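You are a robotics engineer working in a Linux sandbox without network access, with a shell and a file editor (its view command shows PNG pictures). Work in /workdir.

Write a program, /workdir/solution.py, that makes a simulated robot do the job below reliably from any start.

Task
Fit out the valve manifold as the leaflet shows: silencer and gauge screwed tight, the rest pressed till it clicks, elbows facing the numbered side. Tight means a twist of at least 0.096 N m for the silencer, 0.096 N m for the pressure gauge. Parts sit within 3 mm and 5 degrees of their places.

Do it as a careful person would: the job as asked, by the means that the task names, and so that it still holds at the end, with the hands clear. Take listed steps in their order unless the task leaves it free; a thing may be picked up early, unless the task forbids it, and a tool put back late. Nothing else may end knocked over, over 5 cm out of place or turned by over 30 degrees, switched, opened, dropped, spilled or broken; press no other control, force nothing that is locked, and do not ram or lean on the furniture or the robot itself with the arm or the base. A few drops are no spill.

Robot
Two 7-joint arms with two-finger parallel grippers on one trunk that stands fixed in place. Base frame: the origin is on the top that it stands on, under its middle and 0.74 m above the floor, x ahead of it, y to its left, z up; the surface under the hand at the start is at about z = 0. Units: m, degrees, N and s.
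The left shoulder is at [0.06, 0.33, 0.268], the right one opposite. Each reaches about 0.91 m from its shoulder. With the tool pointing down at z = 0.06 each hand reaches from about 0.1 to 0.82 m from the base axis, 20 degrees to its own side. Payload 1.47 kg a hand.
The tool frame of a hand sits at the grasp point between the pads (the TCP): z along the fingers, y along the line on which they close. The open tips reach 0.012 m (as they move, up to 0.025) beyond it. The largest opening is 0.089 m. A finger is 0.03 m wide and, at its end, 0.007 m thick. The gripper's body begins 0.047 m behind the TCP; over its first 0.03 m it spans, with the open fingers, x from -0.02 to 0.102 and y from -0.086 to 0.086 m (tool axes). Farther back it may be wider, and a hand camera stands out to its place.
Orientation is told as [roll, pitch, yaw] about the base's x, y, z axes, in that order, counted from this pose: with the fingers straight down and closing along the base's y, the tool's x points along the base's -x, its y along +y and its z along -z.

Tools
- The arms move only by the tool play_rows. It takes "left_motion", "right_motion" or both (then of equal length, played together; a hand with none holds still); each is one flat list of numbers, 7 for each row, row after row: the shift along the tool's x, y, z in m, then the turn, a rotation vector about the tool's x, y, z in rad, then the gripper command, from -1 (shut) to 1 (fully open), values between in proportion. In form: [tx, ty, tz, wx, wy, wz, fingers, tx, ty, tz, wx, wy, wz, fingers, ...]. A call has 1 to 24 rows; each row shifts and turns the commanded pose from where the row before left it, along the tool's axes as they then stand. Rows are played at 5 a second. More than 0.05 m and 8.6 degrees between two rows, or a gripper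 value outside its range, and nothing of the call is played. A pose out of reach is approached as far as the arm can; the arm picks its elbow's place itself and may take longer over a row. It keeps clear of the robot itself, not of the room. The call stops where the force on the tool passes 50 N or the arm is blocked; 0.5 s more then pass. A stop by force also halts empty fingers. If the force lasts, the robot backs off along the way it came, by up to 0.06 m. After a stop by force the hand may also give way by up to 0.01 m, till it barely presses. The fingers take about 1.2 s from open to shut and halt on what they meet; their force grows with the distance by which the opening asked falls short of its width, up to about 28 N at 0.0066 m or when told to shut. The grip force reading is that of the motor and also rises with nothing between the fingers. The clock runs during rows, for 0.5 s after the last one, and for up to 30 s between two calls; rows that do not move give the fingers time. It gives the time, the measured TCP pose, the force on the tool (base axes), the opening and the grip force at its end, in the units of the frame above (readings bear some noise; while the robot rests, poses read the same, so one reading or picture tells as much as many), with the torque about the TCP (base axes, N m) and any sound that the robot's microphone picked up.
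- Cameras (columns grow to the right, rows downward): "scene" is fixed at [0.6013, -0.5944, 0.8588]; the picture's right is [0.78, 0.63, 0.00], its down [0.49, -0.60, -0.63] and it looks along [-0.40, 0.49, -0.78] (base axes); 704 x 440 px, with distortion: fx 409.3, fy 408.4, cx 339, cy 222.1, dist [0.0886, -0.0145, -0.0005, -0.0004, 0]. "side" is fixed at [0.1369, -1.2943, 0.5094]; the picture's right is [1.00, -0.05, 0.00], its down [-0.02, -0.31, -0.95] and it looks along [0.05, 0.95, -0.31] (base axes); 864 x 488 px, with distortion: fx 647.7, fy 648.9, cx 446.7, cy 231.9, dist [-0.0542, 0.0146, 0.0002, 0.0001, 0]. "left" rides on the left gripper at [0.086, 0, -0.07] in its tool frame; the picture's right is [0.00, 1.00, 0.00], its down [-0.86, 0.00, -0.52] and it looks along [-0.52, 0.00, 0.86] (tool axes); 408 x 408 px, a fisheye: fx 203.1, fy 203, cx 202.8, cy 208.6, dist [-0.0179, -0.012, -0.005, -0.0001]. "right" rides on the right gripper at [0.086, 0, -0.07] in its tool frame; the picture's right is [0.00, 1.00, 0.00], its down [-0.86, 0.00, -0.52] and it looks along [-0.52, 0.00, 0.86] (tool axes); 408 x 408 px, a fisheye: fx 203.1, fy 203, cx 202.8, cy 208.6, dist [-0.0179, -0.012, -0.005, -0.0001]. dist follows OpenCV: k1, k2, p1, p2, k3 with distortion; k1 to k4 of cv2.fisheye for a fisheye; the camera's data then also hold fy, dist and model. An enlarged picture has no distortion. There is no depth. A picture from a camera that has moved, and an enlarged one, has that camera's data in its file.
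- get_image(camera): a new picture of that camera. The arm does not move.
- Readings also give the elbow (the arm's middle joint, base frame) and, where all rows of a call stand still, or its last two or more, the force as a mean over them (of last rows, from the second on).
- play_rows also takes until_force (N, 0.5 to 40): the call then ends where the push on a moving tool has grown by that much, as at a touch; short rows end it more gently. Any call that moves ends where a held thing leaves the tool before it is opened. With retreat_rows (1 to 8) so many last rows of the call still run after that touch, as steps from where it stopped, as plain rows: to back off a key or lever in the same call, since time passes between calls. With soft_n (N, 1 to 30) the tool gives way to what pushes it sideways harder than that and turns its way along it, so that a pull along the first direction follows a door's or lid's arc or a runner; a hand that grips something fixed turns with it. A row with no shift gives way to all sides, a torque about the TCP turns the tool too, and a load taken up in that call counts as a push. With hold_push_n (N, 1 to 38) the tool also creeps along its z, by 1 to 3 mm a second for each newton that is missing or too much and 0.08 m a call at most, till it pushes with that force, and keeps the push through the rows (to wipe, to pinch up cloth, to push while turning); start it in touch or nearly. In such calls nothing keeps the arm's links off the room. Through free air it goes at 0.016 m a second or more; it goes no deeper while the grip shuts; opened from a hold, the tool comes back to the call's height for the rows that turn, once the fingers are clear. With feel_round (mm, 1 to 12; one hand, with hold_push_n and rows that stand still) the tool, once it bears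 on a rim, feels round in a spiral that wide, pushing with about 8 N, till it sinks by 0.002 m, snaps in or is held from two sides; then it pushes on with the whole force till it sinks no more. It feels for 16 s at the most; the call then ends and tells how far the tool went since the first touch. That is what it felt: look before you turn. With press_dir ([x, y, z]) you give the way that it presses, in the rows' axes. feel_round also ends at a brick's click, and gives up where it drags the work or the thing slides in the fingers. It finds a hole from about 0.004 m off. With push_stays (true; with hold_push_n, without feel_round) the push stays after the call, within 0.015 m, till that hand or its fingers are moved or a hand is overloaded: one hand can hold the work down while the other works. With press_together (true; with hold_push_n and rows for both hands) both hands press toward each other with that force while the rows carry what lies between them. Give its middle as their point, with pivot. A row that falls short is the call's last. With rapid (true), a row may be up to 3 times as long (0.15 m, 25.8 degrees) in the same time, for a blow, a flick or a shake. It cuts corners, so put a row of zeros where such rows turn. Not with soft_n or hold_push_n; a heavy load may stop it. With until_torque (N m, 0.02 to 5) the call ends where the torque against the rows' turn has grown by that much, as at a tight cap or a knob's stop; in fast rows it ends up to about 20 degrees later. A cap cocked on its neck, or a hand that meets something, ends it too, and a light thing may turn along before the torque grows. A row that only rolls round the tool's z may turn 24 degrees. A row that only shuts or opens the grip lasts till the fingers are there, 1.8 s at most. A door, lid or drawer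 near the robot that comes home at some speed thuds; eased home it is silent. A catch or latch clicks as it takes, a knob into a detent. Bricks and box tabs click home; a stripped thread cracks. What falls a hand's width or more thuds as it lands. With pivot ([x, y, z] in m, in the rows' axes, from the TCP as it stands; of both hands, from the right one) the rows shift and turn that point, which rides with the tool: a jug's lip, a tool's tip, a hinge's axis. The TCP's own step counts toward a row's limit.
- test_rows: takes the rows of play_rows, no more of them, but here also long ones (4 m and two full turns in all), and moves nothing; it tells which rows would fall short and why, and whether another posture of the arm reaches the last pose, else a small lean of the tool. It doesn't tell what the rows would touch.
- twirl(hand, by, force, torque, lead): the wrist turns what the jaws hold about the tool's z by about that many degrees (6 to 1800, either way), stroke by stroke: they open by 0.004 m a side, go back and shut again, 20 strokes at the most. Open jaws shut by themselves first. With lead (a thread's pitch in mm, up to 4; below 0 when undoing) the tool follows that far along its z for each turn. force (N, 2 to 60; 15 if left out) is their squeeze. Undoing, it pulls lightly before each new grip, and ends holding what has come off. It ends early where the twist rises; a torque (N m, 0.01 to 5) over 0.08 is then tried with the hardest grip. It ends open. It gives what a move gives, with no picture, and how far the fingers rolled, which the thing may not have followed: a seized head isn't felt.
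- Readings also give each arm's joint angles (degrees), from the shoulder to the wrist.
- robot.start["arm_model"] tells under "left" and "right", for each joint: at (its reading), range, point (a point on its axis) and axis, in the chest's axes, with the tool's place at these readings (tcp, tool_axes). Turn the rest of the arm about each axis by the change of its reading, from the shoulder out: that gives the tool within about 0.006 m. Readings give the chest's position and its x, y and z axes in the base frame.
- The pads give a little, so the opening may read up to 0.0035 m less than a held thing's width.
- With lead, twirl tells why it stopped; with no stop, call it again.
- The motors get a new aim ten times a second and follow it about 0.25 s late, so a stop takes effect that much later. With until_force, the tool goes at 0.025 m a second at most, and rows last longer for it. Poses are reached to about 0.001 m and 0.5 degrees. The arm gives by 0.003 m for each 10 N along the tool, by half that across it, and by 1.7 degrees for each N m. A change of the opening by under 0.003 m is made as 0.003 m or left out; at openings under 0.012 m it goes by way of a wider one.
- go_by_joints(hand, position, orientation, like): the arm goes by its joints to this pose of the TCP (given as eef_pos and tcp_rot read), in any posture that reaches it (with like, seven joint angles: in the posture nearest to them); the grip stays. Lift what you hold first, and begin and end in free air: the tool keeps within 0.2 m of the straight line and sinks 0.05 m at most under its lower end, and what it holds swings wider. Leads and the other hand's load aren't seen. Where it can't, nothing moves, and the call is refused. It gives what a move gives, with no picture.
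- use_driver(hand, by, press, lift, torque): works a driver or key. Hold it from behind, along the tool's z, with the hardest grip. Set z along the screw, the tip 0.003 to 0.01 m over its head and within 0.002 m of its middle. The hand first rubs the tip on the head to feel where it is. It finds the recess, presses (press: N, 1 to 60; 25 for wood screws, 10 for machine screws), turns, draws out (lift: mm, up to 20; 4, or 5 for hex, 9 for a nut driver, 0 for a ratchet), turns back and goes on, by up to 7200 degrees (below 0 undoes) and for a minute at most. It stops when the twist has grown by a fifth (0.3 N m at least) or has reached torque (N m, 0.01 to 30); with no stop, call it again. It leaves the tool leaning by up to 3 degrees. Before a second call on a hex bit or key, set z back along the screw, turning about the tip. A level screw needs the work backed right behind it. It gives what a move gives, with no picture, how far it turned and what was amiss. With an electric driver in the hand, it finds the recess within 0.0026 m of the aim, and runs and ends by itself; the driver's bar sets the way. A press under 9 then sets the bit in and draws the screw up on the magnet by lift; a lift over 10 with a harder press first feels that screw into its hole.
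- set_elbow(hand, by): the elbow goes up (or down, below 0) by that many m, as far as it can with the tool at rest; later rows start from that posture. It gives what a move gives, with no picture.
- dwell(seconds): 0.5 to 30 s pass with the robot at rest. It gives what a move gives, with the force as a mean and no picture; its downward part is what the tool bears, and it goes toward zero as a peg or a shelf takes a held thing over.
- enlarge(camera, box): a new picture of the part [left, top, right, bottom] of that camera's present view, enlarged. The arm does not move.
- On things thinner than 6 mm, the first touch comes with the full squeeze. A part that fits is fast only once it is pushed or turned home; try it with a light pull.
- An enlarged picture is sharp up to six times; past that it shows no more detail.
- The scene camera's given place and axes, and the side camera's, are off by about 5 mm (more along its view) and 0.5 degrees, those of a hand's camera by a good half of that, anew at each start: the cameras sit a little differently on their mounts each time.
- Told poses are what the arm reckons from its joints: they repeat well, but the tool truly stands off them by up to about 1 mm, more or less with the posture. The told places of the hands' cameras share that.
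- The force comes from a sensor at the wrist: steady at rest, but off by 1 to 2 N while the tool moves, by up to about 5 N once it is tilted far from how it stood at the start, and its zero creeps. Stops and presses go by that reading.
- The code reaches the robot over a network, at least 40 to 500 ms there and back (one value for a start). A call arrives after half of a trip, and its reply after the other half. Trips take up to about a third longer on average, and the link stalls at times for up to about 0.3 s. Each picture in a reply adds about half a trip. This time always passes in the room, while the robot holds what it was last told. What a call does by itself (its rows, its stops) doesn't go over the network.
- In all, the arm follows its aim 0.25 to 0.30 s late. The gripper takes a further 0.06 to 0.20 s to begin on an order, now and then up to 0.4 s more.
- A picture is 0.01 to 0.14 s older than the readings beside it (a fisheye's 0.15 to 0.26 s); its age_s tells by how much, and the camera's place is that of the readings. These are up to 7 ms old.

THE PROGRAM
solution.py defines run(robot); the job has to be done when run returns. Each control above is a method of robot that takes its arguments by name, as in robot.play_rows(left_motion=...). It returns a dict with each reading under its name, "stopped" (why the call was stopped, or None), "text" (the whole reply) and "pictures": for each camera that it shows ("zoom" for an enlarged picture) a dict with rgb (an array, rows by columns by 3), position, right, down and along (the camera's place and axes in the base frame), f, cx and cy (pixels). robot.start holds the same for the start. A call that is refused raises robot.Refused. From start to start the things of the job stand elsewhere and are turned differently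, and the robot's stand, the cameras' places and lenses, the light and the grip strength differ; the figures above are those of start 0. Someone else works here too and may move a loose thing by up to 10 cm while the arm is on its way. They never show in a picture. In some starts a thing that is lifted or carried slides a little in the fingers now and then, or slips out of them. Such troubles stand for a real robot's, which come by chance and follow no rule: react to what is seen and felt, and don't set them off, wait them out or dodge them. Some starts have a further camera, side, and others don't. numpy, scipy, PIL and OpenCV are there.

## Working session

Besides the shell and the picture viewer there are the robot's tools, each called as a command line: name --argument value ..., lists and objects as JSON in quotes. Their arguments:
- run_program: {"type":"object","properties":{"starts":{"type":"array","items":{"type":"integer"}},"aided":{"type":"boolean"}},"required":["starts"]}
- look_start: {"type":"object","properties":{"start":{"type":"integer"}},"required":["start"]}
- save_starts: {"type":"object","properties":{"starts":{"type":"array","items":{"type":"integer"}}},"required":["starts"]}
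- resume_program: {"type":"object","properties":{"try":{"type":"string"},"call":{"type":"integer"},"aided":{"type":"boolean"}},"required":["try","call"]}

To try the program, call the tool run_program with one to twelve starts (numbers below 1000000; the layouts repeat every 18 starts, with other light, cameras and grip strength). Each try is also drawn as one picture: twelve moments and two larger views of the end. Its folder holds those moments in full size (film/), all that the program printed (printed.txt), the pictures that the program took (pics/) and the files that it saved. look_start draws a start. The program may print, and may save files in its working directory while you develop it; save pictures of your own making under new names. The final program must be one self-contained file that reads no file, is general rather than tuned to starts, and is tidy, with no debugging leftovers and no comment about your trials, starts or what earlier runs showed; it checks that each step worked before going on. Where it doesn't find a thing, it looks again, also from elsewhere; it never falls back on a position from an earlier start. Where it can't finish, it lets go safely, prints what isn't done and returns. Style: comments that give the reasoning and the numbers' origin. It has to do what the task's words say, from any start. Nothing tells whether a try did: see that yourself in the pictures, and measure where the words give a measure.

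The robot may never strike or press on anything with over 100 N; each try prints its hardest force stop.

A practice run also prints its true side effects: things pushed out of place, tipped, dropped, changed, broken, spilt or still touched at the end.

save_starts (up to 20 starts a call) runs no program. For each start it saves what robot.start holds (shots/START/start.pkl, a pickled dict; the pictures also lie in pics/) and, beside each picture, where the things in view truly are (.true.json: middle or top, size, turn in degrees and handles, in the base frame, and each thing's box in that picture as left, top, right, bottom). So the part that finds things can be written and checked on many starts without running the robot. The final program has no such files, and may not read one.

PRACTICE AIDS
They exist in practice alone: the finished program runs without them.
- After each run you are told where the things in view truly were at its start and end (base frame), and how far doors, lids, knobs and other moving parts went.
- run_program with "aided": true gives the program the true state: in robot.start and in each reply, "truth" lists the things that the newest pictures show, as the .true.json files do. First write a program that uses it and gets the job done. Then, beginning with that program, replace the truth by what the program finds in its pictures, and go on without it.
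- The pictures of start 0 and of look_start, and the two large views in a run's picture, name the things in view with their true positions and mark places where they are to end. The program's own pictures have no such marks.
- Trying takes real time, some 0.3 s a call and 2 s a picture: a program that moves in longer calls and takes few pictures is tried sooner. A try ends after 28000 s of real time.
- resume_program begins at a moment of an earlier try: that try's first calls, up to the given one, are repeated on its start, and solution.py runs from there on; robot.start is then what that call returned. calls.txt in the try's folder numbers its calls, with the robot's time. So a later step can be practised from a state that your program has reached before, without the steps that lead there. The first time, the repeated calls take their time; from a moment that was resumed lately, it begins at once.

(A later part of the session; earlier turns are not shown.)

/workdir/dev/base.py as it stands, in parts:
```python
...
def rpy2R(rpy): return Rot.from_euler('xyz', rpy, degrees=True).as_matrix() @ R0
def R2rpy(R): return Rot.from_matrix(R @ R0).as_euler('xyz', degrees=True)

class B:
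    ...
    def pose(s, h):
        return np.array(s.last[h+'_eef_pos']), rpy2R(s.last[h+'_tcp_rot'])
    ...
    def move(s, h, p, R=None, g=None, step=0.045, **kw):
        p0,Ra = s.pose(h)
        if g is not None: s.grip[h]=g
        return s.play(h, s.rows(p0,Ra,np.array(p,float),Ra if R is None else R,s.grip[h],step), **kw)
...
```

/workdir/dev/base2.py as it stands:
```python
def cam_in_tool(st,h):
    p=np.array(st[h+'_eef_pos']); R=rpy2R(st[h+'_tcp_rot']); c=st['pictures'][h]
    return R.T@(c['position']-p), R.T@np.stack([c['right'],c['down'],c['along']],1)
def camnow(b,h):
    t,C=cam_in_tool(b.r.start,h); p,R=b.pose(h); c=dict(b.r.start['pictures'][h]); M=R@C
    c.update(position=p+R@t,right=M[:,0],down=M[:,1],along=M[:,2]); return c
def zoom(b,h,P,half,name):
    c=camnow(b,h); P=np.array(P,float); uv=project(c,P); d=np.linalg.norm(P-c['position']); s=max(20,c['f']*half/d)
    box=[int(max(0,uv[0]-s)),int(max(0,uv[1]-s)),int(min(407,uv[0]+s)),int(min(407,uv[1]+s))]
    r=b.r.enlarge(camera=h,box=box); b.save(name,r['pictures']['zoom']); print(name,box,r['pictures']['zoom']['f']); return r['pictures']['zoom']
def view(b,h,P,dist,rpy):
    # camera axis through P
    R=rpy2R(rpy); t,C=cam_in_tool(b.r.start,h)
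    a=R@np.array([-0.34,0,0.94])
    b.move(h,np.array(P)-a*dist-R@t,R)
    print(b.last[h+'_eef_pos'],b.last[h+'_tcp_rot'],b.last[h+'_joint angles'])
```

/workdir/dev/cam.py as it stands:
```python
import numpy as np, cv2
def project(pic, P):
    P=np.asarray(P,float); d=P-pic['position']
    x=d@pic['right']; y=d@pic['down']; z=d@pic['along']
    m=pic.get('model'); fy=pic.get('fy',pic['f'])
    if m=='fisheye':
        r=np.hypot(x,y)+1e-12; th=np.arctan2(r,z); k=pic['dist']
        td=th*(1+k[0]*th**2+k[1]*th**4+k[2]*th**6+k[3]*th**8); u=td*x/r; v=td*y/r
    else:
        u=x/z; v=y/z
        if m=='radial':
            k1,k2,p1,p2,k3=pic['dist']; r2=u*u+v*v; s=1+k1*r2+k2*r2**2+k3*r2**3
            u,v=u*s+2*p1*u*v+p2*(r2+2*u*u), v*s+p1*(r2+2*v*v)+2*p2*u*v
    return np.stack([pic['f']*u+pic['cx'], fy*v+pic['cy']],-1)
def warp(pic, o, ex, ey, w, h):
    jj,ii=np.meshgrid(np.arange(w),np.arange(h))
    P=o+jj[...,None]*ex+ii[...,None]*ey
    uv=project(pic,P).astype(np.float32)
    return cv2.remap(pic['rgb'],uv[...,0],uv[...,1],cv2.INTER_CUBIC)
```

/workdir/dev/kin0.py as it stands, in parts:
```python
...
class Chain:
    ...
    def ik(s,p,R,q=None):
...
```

View /tmp/a.png

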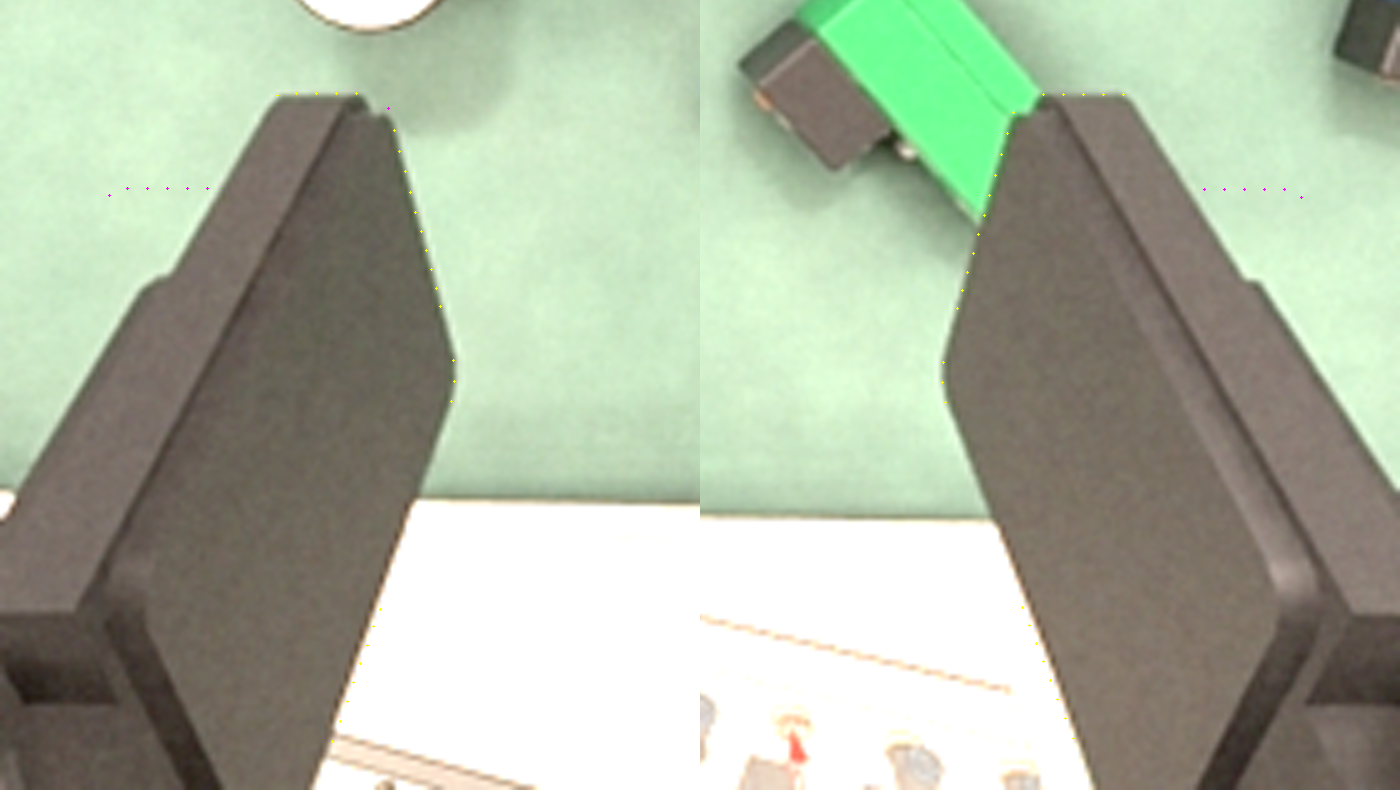

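```bash
cd /workdir; cat > dev/e7.py <<'EOF'
def run(robot):
    b=B(robot); ch={h:Chain(robot.start,h) for h in ('left','right')}
    D={'start':{k:v for k,v in robot.start.items()},'views':[]}
    def shot(h,tag,box=None):
        r=robot.get_image(camera=h) if box is None else robot.enlarge(camera=h,box=box)
        D['views'].append(dict(h=h,tag=tag,pic=r['pictures'][h if box is None else 'zoom'],pose=b.pose(h),q=b.last[h+'_joint angles'],w=b.last[h+'_grip_width']))
    def gj(h,p,R):
        q=ch[h].ik(np.array(p,float),R); q[6]=(q[6]+180)%360-180; t=time.time(); t0=b.last['t']
        try:
            b.last=robot.go_by_joints(hand=h,position=[float(x) for x in p],orientation=[float(x) for x in R2rpy(R)],like=[float(x) for x in q])
            print(h,'real %.1f sim %.1f'%(time.time()-t,b.last['t']-t0),q.round(0),b.last[h+'_joint angles'],b.last[h+'_eef_pos'],b.last[h+'_tcp_rot'],b.last['stopped'])
        except robot.Refused as e: print('refused',e)
    gj('right',[0.25,-0.55,0.25],rpy2R([0,0,-180]))
    for h,s in (('left',1),('right',-1)):
        for k,yaw in enumerate((45,135,225)):
            gj(h,[0.30,0.03,0.2],rpy2R([0,0,s*yaw]))
            shot(h,'mid%d'%k); shot(h,'zoom%d'%k,[88,30,318,260])
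        shot(h,'fingers',[95,150,311,366])
        gj(h,[0.33,0.20,0.1],rpy2R([0,0,s*135]))
        b.grip[h]=-1
        for p in ([0.34,0.16,0.075],[0.33,0.25,0.075]):
            b.move(h,p); t0=b.last['t']; t=time.time(); b.move(h,np.array(p)-[0,0,0.06],until_force=2); print('touch',b.last['t']-t0,time.time()-t,b.last[h+'_eef_pos'],b.last[h+'_contact_force'],b.last['stopped'])
            b.move(h,p)
        b.move(h,[0.33,0.2,0.15],g=1)
        if h=='left': gj(h,[0.25,0.55,0.25],rpy2R([0,0,180]))
    gj('right',[0.62,-0.42,0.15],rpy2R([0,0,-90]))
    gj('right',[0.62,-0.1,0.15],rpy2R([0,0,-90]))
    pickle.dump(D,open('survey.pkl','wb'))
EOF
sed -i "s/    gj('right',\[0.62,-0.1,0.15\].*/    gj('right',[0.40,0.0,0.1],rpy2R([0,0,-90]))/" dev/e7.py
cat dev/base.py dev/cam.py dev/base2.py dev/kin0.py dev/e7.py > solution.py
```

```text
(no output)
```

run_program --starts '[45,63]' --aided true

```text
start 45: the program ran to its end; ended at 60 s after 40 calls; force stops 0; side effects: none; picture: runs/009_start45/film.png
truly, at the start (base frame, m): solenoid valve middle [0.366, 0.327, 0.01], turned 122.0 degrees; solenoid valve middle [0.466, 0.22, 0.01], turned 2.0 degrees; solenoid valve middle [0.459, 0.398, 0.01], turned -105.0 degrees; blanking plate middle [0.32, 0.458, 0.009], turned -111.0 degrees; solenoid valve middle [0.421, 0.058, 0.01], turned 79.0 degrees; elbow fitting middle [0.43, -0.031, 0.007], turned 129.0 degrees; elbow fitting middle [0.188, -0.085, 0.007], turned -2.0 degrees; elbow fitting middle [0.456, -0.126, 0.007], turned 79.0 degrees; elbow fitting middle [0.314, -0.181, 0.007], turned -100.0 degrees; port stopper middle [0.293, -0.451, 0.007], turned 33.0 degrees; pressure gauge middle [0.428, -0.399, 0.02], turned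 -88.0 degrees; silencer middle [0.386, -0.172, 0.008], turned -133.0 degrees; leaflet middle [0.646, -0.065, 0.133], turned -99.0 degrees
truly, at the end (base frame, m): solenoid valve middle [0.366, 0.327, 0.01], turned 122.0 degrees; solenoid valve middle [0.466, 0.22, 0.01], turned 2.0 degrees; solenoid valve middle [0.459, 0.398, 0.01], turned -105.0 degrees; blanking plate middle [0.32, 0.458, 0.009], turned -111.0 degrees; solenoid valve middle [0.421, 0.058, 0.01], turned 79.0 degrees; elbow fitting middle [0.43, -0.031, 0.007], turned 129.0 degrees; elbow fitting middle [0.188, -0.085, 0.007], turned -2.0 degrees; elbow fitting middle [0.456, -0.126, 0.007], turned 79.0 degrees; elbow fitting middle [0.314, -0.181, 0.007], turned -100.0 degrees; port stopper middle [0.293, -0.451, 0.007], turned 33.0 degrees; pressure gauge middle [0.428, -0.399, 0.02], turned -88.0 degrees; silencer middle [0.386, -0.172, 0.008], turned -133.0 degrees; leaflet middle [0.708, -0.119, 0.133], turned -91.0 degrees
[0.3392, 0.1607, 0.0565] [-0.6, 0.2, 1.6] stopped in row 1 (left hand): the force on the tool changed by as much as was asked; the commanded pose now lies on the row's line, as far along as the tool got
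STOP stopped in row 2 (left hand): the force on the tool changed by as much as was asked; the commanded pose now lies on the row's line, as far along as the tool got
touch 3.1999999999999993 3.7847750186920166 [0.3307, 0.2495, 0.0243] [-1.1, -0.1, 3.1] stopped in row 2 (left hand): the force on the tool changed by as much as was asked; the commanded pose now lies on the row's line, as far along as the tool got
left real 2.7 sim 2.3 [-49. -37.   0. 146.  -0.  71. -49.] [-47.2, -37.0, -1.7, 145.8, -1.1, 71.2, -48.3] [0.25, 0.5504, 0.2498] [0.0, 0.0, 179.8] None
right real 3.9 sim 3.0 [ 56.  -5.   0. 128.  -0.  58. -79.] [53.3, -5.3, 3.0, 127.6, 0.3, 57.5, -79.0] [0.2993, 0.0301, 0.1999] [0.1, 0.0, -44.9] None
right real 3.4 sim 3.3 [ 56.  -5.   0. 128.  -0.  58.  11.] [47.8, -5.2, 8.3, 127.5, 0.7, 57.7, 10.9] [0.2997, 0.0299, 0.1996] [0.1, -0.1, -135.2] None
right real 3.0 sim 3.4 [ 56.  -5.   0. 128.   0.  58. 101.] [52.2, -5.1, 4.0, 127.4, 0.4, 57.9, 100.9] [0.3003, 0.0295, 0.1999] [0.2, 0.1, 135.1] None
right real 3.5 sim 3.6 [63. 32.  0. 95. -0. 53. 18.] [61.8, 31.8, 1.5, 94.9, -1.0, 53.5, 18.7] [0.3301, 0.2003, 0.0993] [0.1, -0.2, -135.0] None
STOP stopped in row 1 (right hand): the force on the tool changed by as much as was asked; the commanded pose now lies on the row's line, as far along as the tool got
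touch 1.8999999999999986 2.9987781047821045 [0.3397, 0.1598, 0.0561] [0.3, 0.1, 1.0] stopped in row 1 (right hand): the force on the tool changed by as much as was asked; the commanded pose now lies on the row's line, as far along as the tool got
STOP stopped in row 2 (right hand): the force on the tool changed by as much as was asked; the commanded pose now lies on the row's line, as far along as the tool got
touch 3.200000000000003 3.7347702980041504 [0.3306, 0.2496, 0.0239] [0.1, 0.2, 0.6] stopped in row 2 (right hand): the force on the tool changed by as much as was asked; the commanded pose now lies on the row's line, as far along as the tool got
right real 3.6 sim 3.3 [ -9.  23.   0. 100.  -0.  57. -99.] [-8.2, 22.6, -1.2, 100.3, 0.8, 57.0, -99.7] [0.6196, -0.4202, 0.1502] [0.1, 0.2, -90.0] None
right real 3.7 sim 2.1 [ 44.  11.   0. 126.  -0.  43. -46.] [42.2, 11.0, 2.0, 126.2, -0.7, 42.7, -45.2] [0.3996, 0.0003, 0.1002] [0.1, 0.1, -90.1] None

start 63: the program ran to its end; ended at 59 s after 40 calls; force stops 0; side effects: none; picture: runs/009_start63/film.png
truly, at the start (base frame, m): solenoid valve middle [0.366, 0.327, 0.01], turned 122.0 degrees; solenoid valve middle [0.466, 0.22, 0.01], turned 2.0 degrees; solenoid valve middle [0.459, 0.398, 0.01], turned -105.0 degrees; blanking plate middle [0.32, 0.458, 0.009], turned -111.0 degrees; solenoid valve middle [0.421, 0.058, 0.01], turned 79.0 degrees; elbow fitting middle [0.43, -0.031, 0.007], turned 129.0 degrees; elbow fitting middle [0.188, -0.085, 0.007], turned -2.0 degrees; elbow fitting middle [0.456, -0.126, 0.007], turned 79.0 degrees; elbow fitting middle [0.314, -0.181, 0.007], turned -100.0 degrees; port stopper middle [0.293, -0.451, 0.007], turned 33.0 degrees; pressure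 gauge middle [0.428, -0.399, 0.02], turned -88.0 degrees; silencer middle [0.386, -0.172, 0.008], turned -133.0 degrees; leaflet middle [0.646, -0.065, 0.133], turned -99.0 degrees
truly, at the end (base frame, m): solenoid valve middle [0.366, 0.327, 0.01], turned 122.0 degrees; solenoid valve middle [0.466, 0.22, 0.01], turned 2.0 degrees; solenoid valve middle [0.459, 0.398, 0.01], turned -105.0 degrees; blanking plate middle [0.32, 0.458, 0.009], turned -111.0 degrees; solenoid valve middle [0.421, 0.058, 0.01], turned 79.0 degrees; elbow fitting middle [0.43, -0.031, 0.007], turned 129.0 degrees; elbow fitting middle [0.188, -0.085, 0.007], turned -2.0 degrees; elbow fitting middle [0.456, -0.126, 0.007], turned 79.0 degrees; elbow fitting middle [0.314, -0.181, 0.007], turned -100.0 degrees; port stopper middle [0.293, -0.451, 0.007], turned 33.0 degrees; pressure gauge middle [0.428, -0.399, 0.02], turned -88.0 degrees; silencer middle [0.386, -0.172, 0.008], turned -133.0 degrees; leaflet middle [0.712, -0.124, 0.133], turned -91.0 degrees
972534 [0.3393, 0.1596, 0.0566] [-0.1, -0.2, 0.9] stopped in row 1 (left hand): the force on the tool changed by as much as was asked; the commanded pose now lies on the row's line, as far along as the tool got
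STOP stopped in row 2 (left hand): the force on the tool changed by as much as was asked; the commanded pose now lies on the row's line, as far along as the tool got
touch 3.200000000000003 3.6777231693267822 [0.3302, 0.2495, 0.0245] [-0.6, -0.1, 1.4] stopped in row 2 (left hand): the force on the tool changed by as much as was asked; the commanded pose now lies on the row's line, as far along as the tool got
left real 3.4 sim 2.3 [-49. -37.   0. 146.  -0.  71. -49.] [-47.1, -37.0, -1.8, 145.7, -0.9, 71.4, -48.1] [0.2496, 0.5499, 0.2497] [0.3, 0.1, -179.8] None
right real 5.4 sim 3.1 [ 56.  -5.   0. 128.  -0.  58. -79.] [53.8, -5.2, 2.5, 127.6, 0.0, 57.6, -78.7] [0.2997, 0.0299, 0.2] [0.1, -0.2, -45.0] None
right real 2.9 sim 3.2 [ 56.  -5.   0. 128.   0.  58.  11.] [48.5, -5.2, 7.7, 127.5, 0.8, 57.6, 10.8] [0.2998, 0.0302, 0.1996] [0.0, 0.0, -135.0] None
right real 3.6 sim 3.6 [ 56.  -5.   0. 128.   0.  58. 101.] [51.1, -5.3, 5.1, 127.7, 0.7, 57.5, 100.5] [0.3, 0.0298, 0.1998] [-0.1, -0.1, 135.2] None
right real 2.8 sim 3.4 [63. 32.  0. 95. -0. 53. 18.] [61.1, 31.5, 2.1, 95.5, -1.1, 52.9, 18.7] [0.3299, 0.1998, 0.1] [-0.3, 0.0, -135.1] None
STOP stopped in row 1 (right hand): the force on the tool changed by as much as was asked; the commanded pose now lies on the row's line, as far along as the tool got
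touch 1.7999999999999972 2.0147995948791504 [0.3404, 0.1599, 0.0567] [0.0, 0.3, 0.9] stopped in row 1 (right hand): the force on the tool changed by as much as was asked; the commanded pose now lies on the row's line, as far along as the tool got
STOP stopped in row 2 (right hand): the force on the tool changed by as much as was asked; the commanded pose now lies on the row's line, as far along as the tool got
touch 3.1000000000000014 4.581038236618042 [0.3295, 0.2501, 0.0246] [-0.1, 0.5, 0.8] stopped in row 2 (right hand): the force on the tool changed by as much as was asked; the commanded pose now lies on the row's line, as far along as the tool got
right real 4.7 sim 3.2 [ -9.  23.   0. 100.   0.  57. -99.] [-8.3, 22.9, -1.0, 100.0, 0.6, 57.4, -99.8] [0.62, -0.4201, 0.15] [-0.2, 0.1, -89.8] None
right real 2.4 sim 2.1 [ 44.  11.   0. 126.   0.  43. -46.] [42.2, 11.1, 2.0, 126.1, -0.8, 42.8, -45.4] [0.3995, -0.0, 0.0997] [0.1, -0.1, -89.9] None
```

```bash
cd /workdir; ls; ls dev runs; cat dev/p0_head.py dev/p1_shape.py dev/p2_view.py dev/p3_eye.py dev/lib.py
```

```text
dev
pics
runs
shots
solution.py
start0
dev:
base.py
base2.py
cam.py
e1.py
e2.py
e3.py
e4.py
e5.py
e6.py
e7.py
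kin0.py
lib.py
mont.py
ortho.py
p0_head.py
p1_shape.py
p2_view.py
p3_eye.py
t_ba.py
t_ba2.py
t_col.py
t_fin.py

runs:
002_start1
003_start1
004_start1
005_start1
006_start9
007_start9
008_start20
008_start25
008_start26
008_start27
008_start32
008_start33
009_start45
009_start63
"""Fit out the valve manifold as its leaflet shows."""
import math

import cv2
import numpy as np
from scipy.spatial import ConvexHull
from scipy.spatial.transform import Rotation

MM = 0.001
X, Y, Z = np.eye(3)
HANDS = ("left", "right")
SIDE = {"left": 1, "right": -1}
OTHER = {"left": "right", "right": "left"}


# ---------------------------------------------------------------- poses

def unit(v):
    return np.asarray(v, float) / np.linalg.norm(v)


def pose(R=None, p=(0, 0, 0)):
    T = np.eye(4)
    T[:3, :3] = np.eye(3) if R is None else R
    T[:3, 3] = p
    return T


def shift(x=0.0, y=0.0, z=0.0):
    return pose(p=(x, y, z))


def turn(axis, degrees):
    return pose(cv2.Rodrigues(unit(axis) * math.radians(degrees))[0])


def twist(v):
    """Pose from a shift (m) and a rotation vector (rad)."""
    return pose(cv2.Rodrigues(np.array(v[3:6], float))[0], v[:3])


def inv(T):
    return pose(T[:3, :3].T, -T[:3, :3].T @ T[:3, 3])


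def apply(T, points):
    return np.asarray(points) @ T[:3, :3].T + T[:3, 3]


def rotvec(T):
    return Rotation.from_matrix(T[:3, :3]).as_rotvec()


def angle(T):
    return math.degrees(np.linalg.norm(rotvec(T)))


def frame(z, x, p=(0, 0, 0)):
    """Pose with that z axis and with its x axis as near to x as can be."""
    z = unit(z)
    x = unit(x - z * np.dot(x, z))
    return pose(np.stack([x, np.cross(z, x), z], 1), p)


def moved(T, by):
    """T shifted along the base's axes."""
    return pose(T[:3, :3], T[:3, 3] + by)


DOWN = np.diag([-1.0, 1.0, -1.0])  # the tool's axes at roll = pitch = yaw = 0


def tool_pose(position, rpy):
    return pose(Rotation.from_euler("xyz", rpy, degrees=True).as_matrix() @ DOWN, position)


# ---------------------------------------------------------------- shapes

class Solid:
    """A convex piece of one colour. A mark is a flat patch printed on another piece."""

    def __init__(self, colour, points, mark=False):
        self.colour, self.mark = colour, mark
        self.points = np.array(points, float) * MM
        self.planes = np.unique(ConvexHull(self.points).equations.round(7), axis=0)

    def crossing(self, origin, rays):
        """Where each ray origin + t * ray enters and leaves the piece (a miss: enter > leave)."""
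        height = self.planes[:, :3] @ origin + self.planes[:, 3]
        slope = rays @ self.planes[:, :3].T
        t = -height / np.where(np.abs(slope) < 1e-12, 1e-12, slope)
        return np.where(slope <= -1e-12, t, -np.inf).max(1), np.where(slope > -1e-12, t, np.inf).min(1)

    def distance(self, points):
        """Distance to the farthest face: never more than the true one, negative inside."""
        return (points @ self.planes[:, :3].T + self.planes[:, 3]).max(1)


def box(colour, xs, ys, zs, mark=False):
    return Solid(colour, [(x, y, z) for x in xs for y in ys for z in zs], mark)


def lathe(colour, profile, at=(0, 0, 0), axis=Z, sides=20, mark=False):
    """A round piece from (height, diameter) pairs along an axis."""
    a = np.arange(sides) * 2 * np.pi / sides
    points = [(d / 2 * math.cos(t), d / 2 * math.sin(t), h) for h, d in profile for t in a]
    return Solid(colour, apply(frame(axis, Y if abs(axis[1]) < 0.5 else X, at), points), mark)


# ---------------------------------------------------------------- pictures

class View:
    """A hand camera's picture, with the tool's pose at that moment."""

    def __init__(self, picture, tool, eye):
        self.data, self.tool, self.eye = picture, tool, eye
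        self.rgb = picture["rgb"].astype(np.float32)
        self.smooth = cv2.GaussianBlur(self.rgb, (0, 0), 0.8)

    @property
    def camera(self):
        return self.tool @ self.eye.mount

    def pixels(self, points, T=None):
        """Pixels of points; T takes them into the camera's frame (default: from the base's)."""
        return pixels(self.data, apply(inv(self.camera) if T is None else T, points))

    def inside(self, uv, margin=3):
        h, w = self.rgb.shape[:2]
        ok = (uv[..., 0] > margin) & (uv[..., 0] < w - 1 - margin) \
            & (uv[..., 1] > margin) & (uv[..., 1] < h - 1 - margin)
        if self.data.get("model") == "fisheye":  # the picture is a disc as wide as the frame
            ok &= np.hypot(uv[..., 0] - self.data["cx"], uv[..., 1] - self.data["cy"]) < w / 2 - margin
        return ok

    def sample(self, uv, image=None):
        uv = uv.astype(np.float32)
        return cv2.remap(self.smooth if image is None else image, uv[..., 0], uv[..., 1],
                         cv2.INTER_LINEAR, borderMode=cv2.BORDER_REPLICATE)


def pixels(lens, points):
    """Pixels of points given in the camera's frame: OpenCV's fisheye model, or a pinhole."""
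    x, y, z = np.moveaxis(points, -1, 0)
    if lens.get("model") == "fisheye":
        r = np.hypot(x, y) + 1e-12
        t = np.arctan2(r, z)
        bent = np.minimum(t, 1.3)  # the polynomial holds only within the lens's field
        scale = t * np.polyval(list(lens["dist"][::-1]) + [1], bent * bent) / r
    else:
        scale = 1 / np.maximum(z, 1e-4)
    return np.stack([lens["f"] * x * scale + lens["cx"],
                     lens.get("fy", lens["f"]) * y * scale + lens["cy"]], -1)


def rims(view, solids, T, screens=(), spacing=4):
    """Points on the visible outlines of the solids (T: their frame into the camera's).

    Returns the points, the outward normals in the picture and the colours inside.
    Screens are (solids, pose in the camera's frame) of other things that may hide them.
    """
    origin = inv(T)[:3, 3]
    out = []
    for solid in solids:
        seen = apply(T, solid.points)
        if seen[:, 2].min() < 0.02:
            continue
        corners = solid.points[cv2.convexHull((seen[:, :2] / seen[:, 2:]).astype(np.float32) * 1000,
                                              returnPoints=False).ravel()]
        corners = np.vstack([corners, corners[:1]])
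        along = np.r_[0, np.cumsum(np.linalg.norm(np.diff(view.pixels(corners, T), axis=0), axis=1))]
        s = np.arange(spacing / 2, along[-1], max(spacing, along[-1] / 250))
        points, ahead, behind = (np.stack([np.interp((s + d) % along[-1], along, c) for c in corners.T], 1)
                                 for d in (0, 2.5, -2.5))
        uv = view.pixels(points, T)
        chord = view.pixels(ahead, T) - view.pixels(behind, T)
        length = np.linalg.norm(chord, axis=1)
        keep = (length > 4.6) & view.inside(uv, 6)  # a short chord means a corner
        normals = np.stack([chord[:, 1], -chord[:, 0]], 1) / np.maximum(length, 1e-9)[:, None]
        # A point is of no use where another piece hides it or goes on in the same colour.
        beyond = points + 0.04 * (points - solid.points.mean(0))
        for other in solids:
            if other is not solid and not other.mark:
                enter, leave = other.crossing(origin, beyond - origin)
                same = other.colour == solid.colour and not solid.mark
                keep &= ~((enter < leave) & (same | (enter < 0.99)))
        for others, S in screens:
            there = inv(S)
            rays = apply(there @ T, beyond) - there[:3, 3]
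            for other in others:
                enter, leave = other.crossing(there[:3, 3], rays)
                keep &= ~((enter < leave) & (leave > 0) & ((enter < 0.99) | (other.colour == solid.colour)))
        out.append((points[keep], normals[keep], np.full(keep.sum(), solid.colour)))
    if not out:
        return np.zeros((0, 3)), np.zeros((0, 2)), np.zeros(0, int)
    return [np.concatenate(part) for part in zip(*out)]


def edges(view, uv, normals, colours, reach):
    """Along each normal, the offset (px) of the best edge within reach, and its strength."""
    span = int(math.ceil(reach)) + 4
    steps = np.arange(-span, span + 1)
    profile = view.sample(uv[:, None] + steps[None, :, None] * normals[:, None])
    inner, outer = profile[:, :-4], profile[:, 4:]
    # A change of hue counts for more than one of brightness, which a shadow also makes.
    ratio = np.log(outer + 12) - np.log(inner + 12)
    bright = ratio.mean(2, keepdims=True)
    contrast = np.sqrt(bright[..., 0] ** 2 + 9 * ((ratio - bright) ** 2).sum(2))
    likeness = np.take_along_axis(view.eye.classes(profile), colours[:, None, None], 2)[..., 0]
    contrast *= 0.15 + np.maximum(likeness[:, :-4] - likeness[:, 4:], 0)
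    offsets = steps[2:-2]
    best = (contrast * np.exp(-0.5 * (offsets / (0.8 * reach)) ** 2))[:, 2:-2].argmax(1) + 2
    # The edge lies at the centroid of the steepest change between the colours on its two sides.
    rows = np.arange(len(uv))
    way = outer[rows, best] - inner[rows, best]
    slope = np.einsum("ijk,ik->ij", profile[:, 2:] - profile[:, :-2], way)
    around = best[:, None] + 1 + np.arange(-3, 4)
    slope = np.take_along_axis(slope, around, 1)
    weight = np.maximum(slope - 0.4 * slope.max(1, keepdims=True), 0) + 1e-9
    return (weight * steps[1:-1][around]).sum(1) / weight.sum(1), contrast[rows, best]


def fit(sights, sigma, reaches):
    """Least-squares fit of outlines to the pictures' edges.

    sights: (view, solids, place, screens), where place(x) is the solids' pose in that camera's
    frame for the unknowns x. These start at 0 and have the prior spread sigma.
    Returns x and the share of the outlines that ends on an edge.
    """
    sigma = np.array(sigma, float)
    x, share = np.zeros(len(sigma)), 0.0
    for reach in reaches:
        gaps, slopes, trust = [], [], []
        for view, solids, place, screens in sights:
            points, normals, colours = rims(view, solids, place(x), screens)
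            if len(points) < 5:
                continue
            uv = view.pixels(points, place(x))
            offset, strength = edges(view, uv, normals, colours, reach)
            slopes.append(np.stack([((view.pixels(points, place(x + d)) - uv) * normals).sum(1) * 1000
                                    for d in np.diag(sigma / 1000)], 1))
            gaps.append(offset)
            trust.append(np.clip(strength / 0.15 - 0.3, 0, 1))
        if not gaps:
            return x, 0.0
        gaps, J, trust = np.concatenate(gaps), np.concatenate(slopes), np.concatenate(trust)
        step = np.zeros(len(x))
        for scale in (reach / 2, reach / 3, reach / 4, reach / 4):
            # Cauchy weights; neighbouring points err alike, so each counts as good to 2 px.
            w = trust / (1 + ((gaps - J @ step) / scale) ** 2) / 4
            step = np.linalg.solve(J.T @ (w[:, None] * J) + np.eye(len(x)), J.T @ (w * gaps) - x / sigma)
        x = x + step * sigma
        share = float(np.mean(trust * (np.abs(gaps - J @ step) < 1.5)))
    return x, share


MAT, DARK, LIGHT, RED, GREEN, BLUE, BRASS = range(7)


def ramp(v, low, high):
    return np.clip((v - low) / (high - low), 0, 1)


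class Eye:
    """What is known of one hand's camera: its place on the tool and how it shows the mat."""

    def __init__(self, picture, tool):
        axes = np.stack([picture[k] for k in ("right", "down", "along")], 1)
        self.mount = inv(tool) @ pose(Rotation.from_matrix(axes).as_matrix(), picture["position"])
        self.lens = {k: v for k, v in picture.items() if k != "rgb"}
        self.size = picture["rgb"].shape[0]
        self.learn_mat(picture["rgb"])

    def learn_mat(self, rgb):
        """The mat is the greenest large area; its colour serves as the white balance."""
        colours = cv2.blur(rgb.astype(np.float32), (5, 5))[:len(rgb) * 3 // 5].reshape(-1, 3)
        colours = colours[colours.sum(1) > 60]
        logs = np.log(colours + 6)
        hue = logs[:, [0, 2]] - logs[:, 1:2]
        order = np.argsort(hue.sum(1))
        near = order[len(order) // 20:len(order) // 5]
        for _ in range(3):
            near = np.linalg.norm(hue - np.median(hue[near], 0), axis=1) < 0.1
        self.mat = np.median(colours[near], 0)

    def classes(self, rgb):
        """Each pixel's membership of MAT ... BRASS.

        With u = log(red / green) and v = log(blue / green), taken against the mat, grey lies at
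        (0.24, 0.12), red at (1.4, 0), blue at (-0.15, 0.7), green at (-0.85, -0.45) and brass at
        (0.5, -0.35), in light and shade alike. The ramps stand about half way between these.
        """
        logs = np.log(rgb / self.mat + 0.08)
        u, v = logs[..., 0] - logs[..., 1], logs[..., 2] - logs[..., 1]
        red = ramp(u + 0.5 * v, 0.55, 0.85)
        blue = ramp(v - 0.5 * u, 0.2, 0.4)
        green = ramp(-u, 0.2, 0.45) * ramp(-v, 0.0, 0.15)
        brass = ramp(0.5 * u - v, 0.12, 0.3) * ramp(u, 0.1, 0.25) * (1 - red)
        plain = np.clip(1 - red - blue - green - brass, 0, 1)
        level = logs.mean(-1)
        grey = np.maximum(ramp(u + 0.5 * v, 0.09, 0.2), np.maximum(ramp(-level, 1.0, 1.3), ramp(level, 0.55, 0.75)))
        light = ramp(level, -0.35, 0.05)
        return np.stack([plain * (1 - grey), plain * grey * (1 - light), plain * grey * light,
                         red, green, blue, brass], -1).astype(np.float32)


import glob,pickle,sys,time,json
src=''.join(open(f).read() for f in sorted(glob.glob('/workdir/dev/p[0-9]*.py')))
exec(compile(src,'sol','exec'))
def L(f): return pickle.load(open(f,'rb'))
def survey(s,run='*'):
    D=L(glob.glob(f'/workdir/runs/{run}_start{s}/survey.pkl')[-1]); st=D['start']
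    eyes={h:Eye(st['pictures'][h],tool_pose(st[h+'_eef_pos'],st[h+'_tcp_rot'])) for h in HANDS}
    V={(v['h'],v['tag']):View(v['pic'],pose(v['pose'][1],v['pose'][0]),eyes[v['h']]) for v in D['views']}
    return D,eyes,V
PAL=np.array([[60,110,80],[0,0,0],[255,255,255],[255,0,0],[0,255,0],[0,0,255],[255,180,0]],np.float32)
def overlay(view,solids,T,screens=(),k=2,im=None,reach=3):
    if im is None: im=cv2.resize(np.clip(255*(view.rgb/255)**0.75,0,255).astype(np.uint8),None,fx=k,fy=k,interpolation=cv2.INTER_CUBIC)
    P,N,C=rims(view,solids,T,screens)
    if len(P):
        uv=view.pixels(P,T); off,st=edges(view,uv,N,C,reach)
        for a,o,s in zip(uv,off,st):
            cv2.circle(im,tuple(((a+0.5)*k-0.5).round().astype(int).tolist()),1,(255,255,0) if abs(o)<1.5 and s>0.1 else (255,0,255),-1)
    return im
def sheet(ims,cols,f='/tmp/a.png',scale=1):
    h=max(i.shape[0] for i in ims); w=max(i.shape[1] for i in ims); n=-(-len(ims)//cols)
    W=np.zeros((h*n,w*cols,3),np.uint8)
    for k,i in enumerate(ims): W[k//cols*h:k//cols*h+i.shape[0],k%cols*w:k%cols*w+i.shape[1]]=i
    cv2.imwrite(f,cv2.resize(W,None,fx=scale,fy=scale,interpolation=cv2.INTER_AREA)[...,::-1])
```

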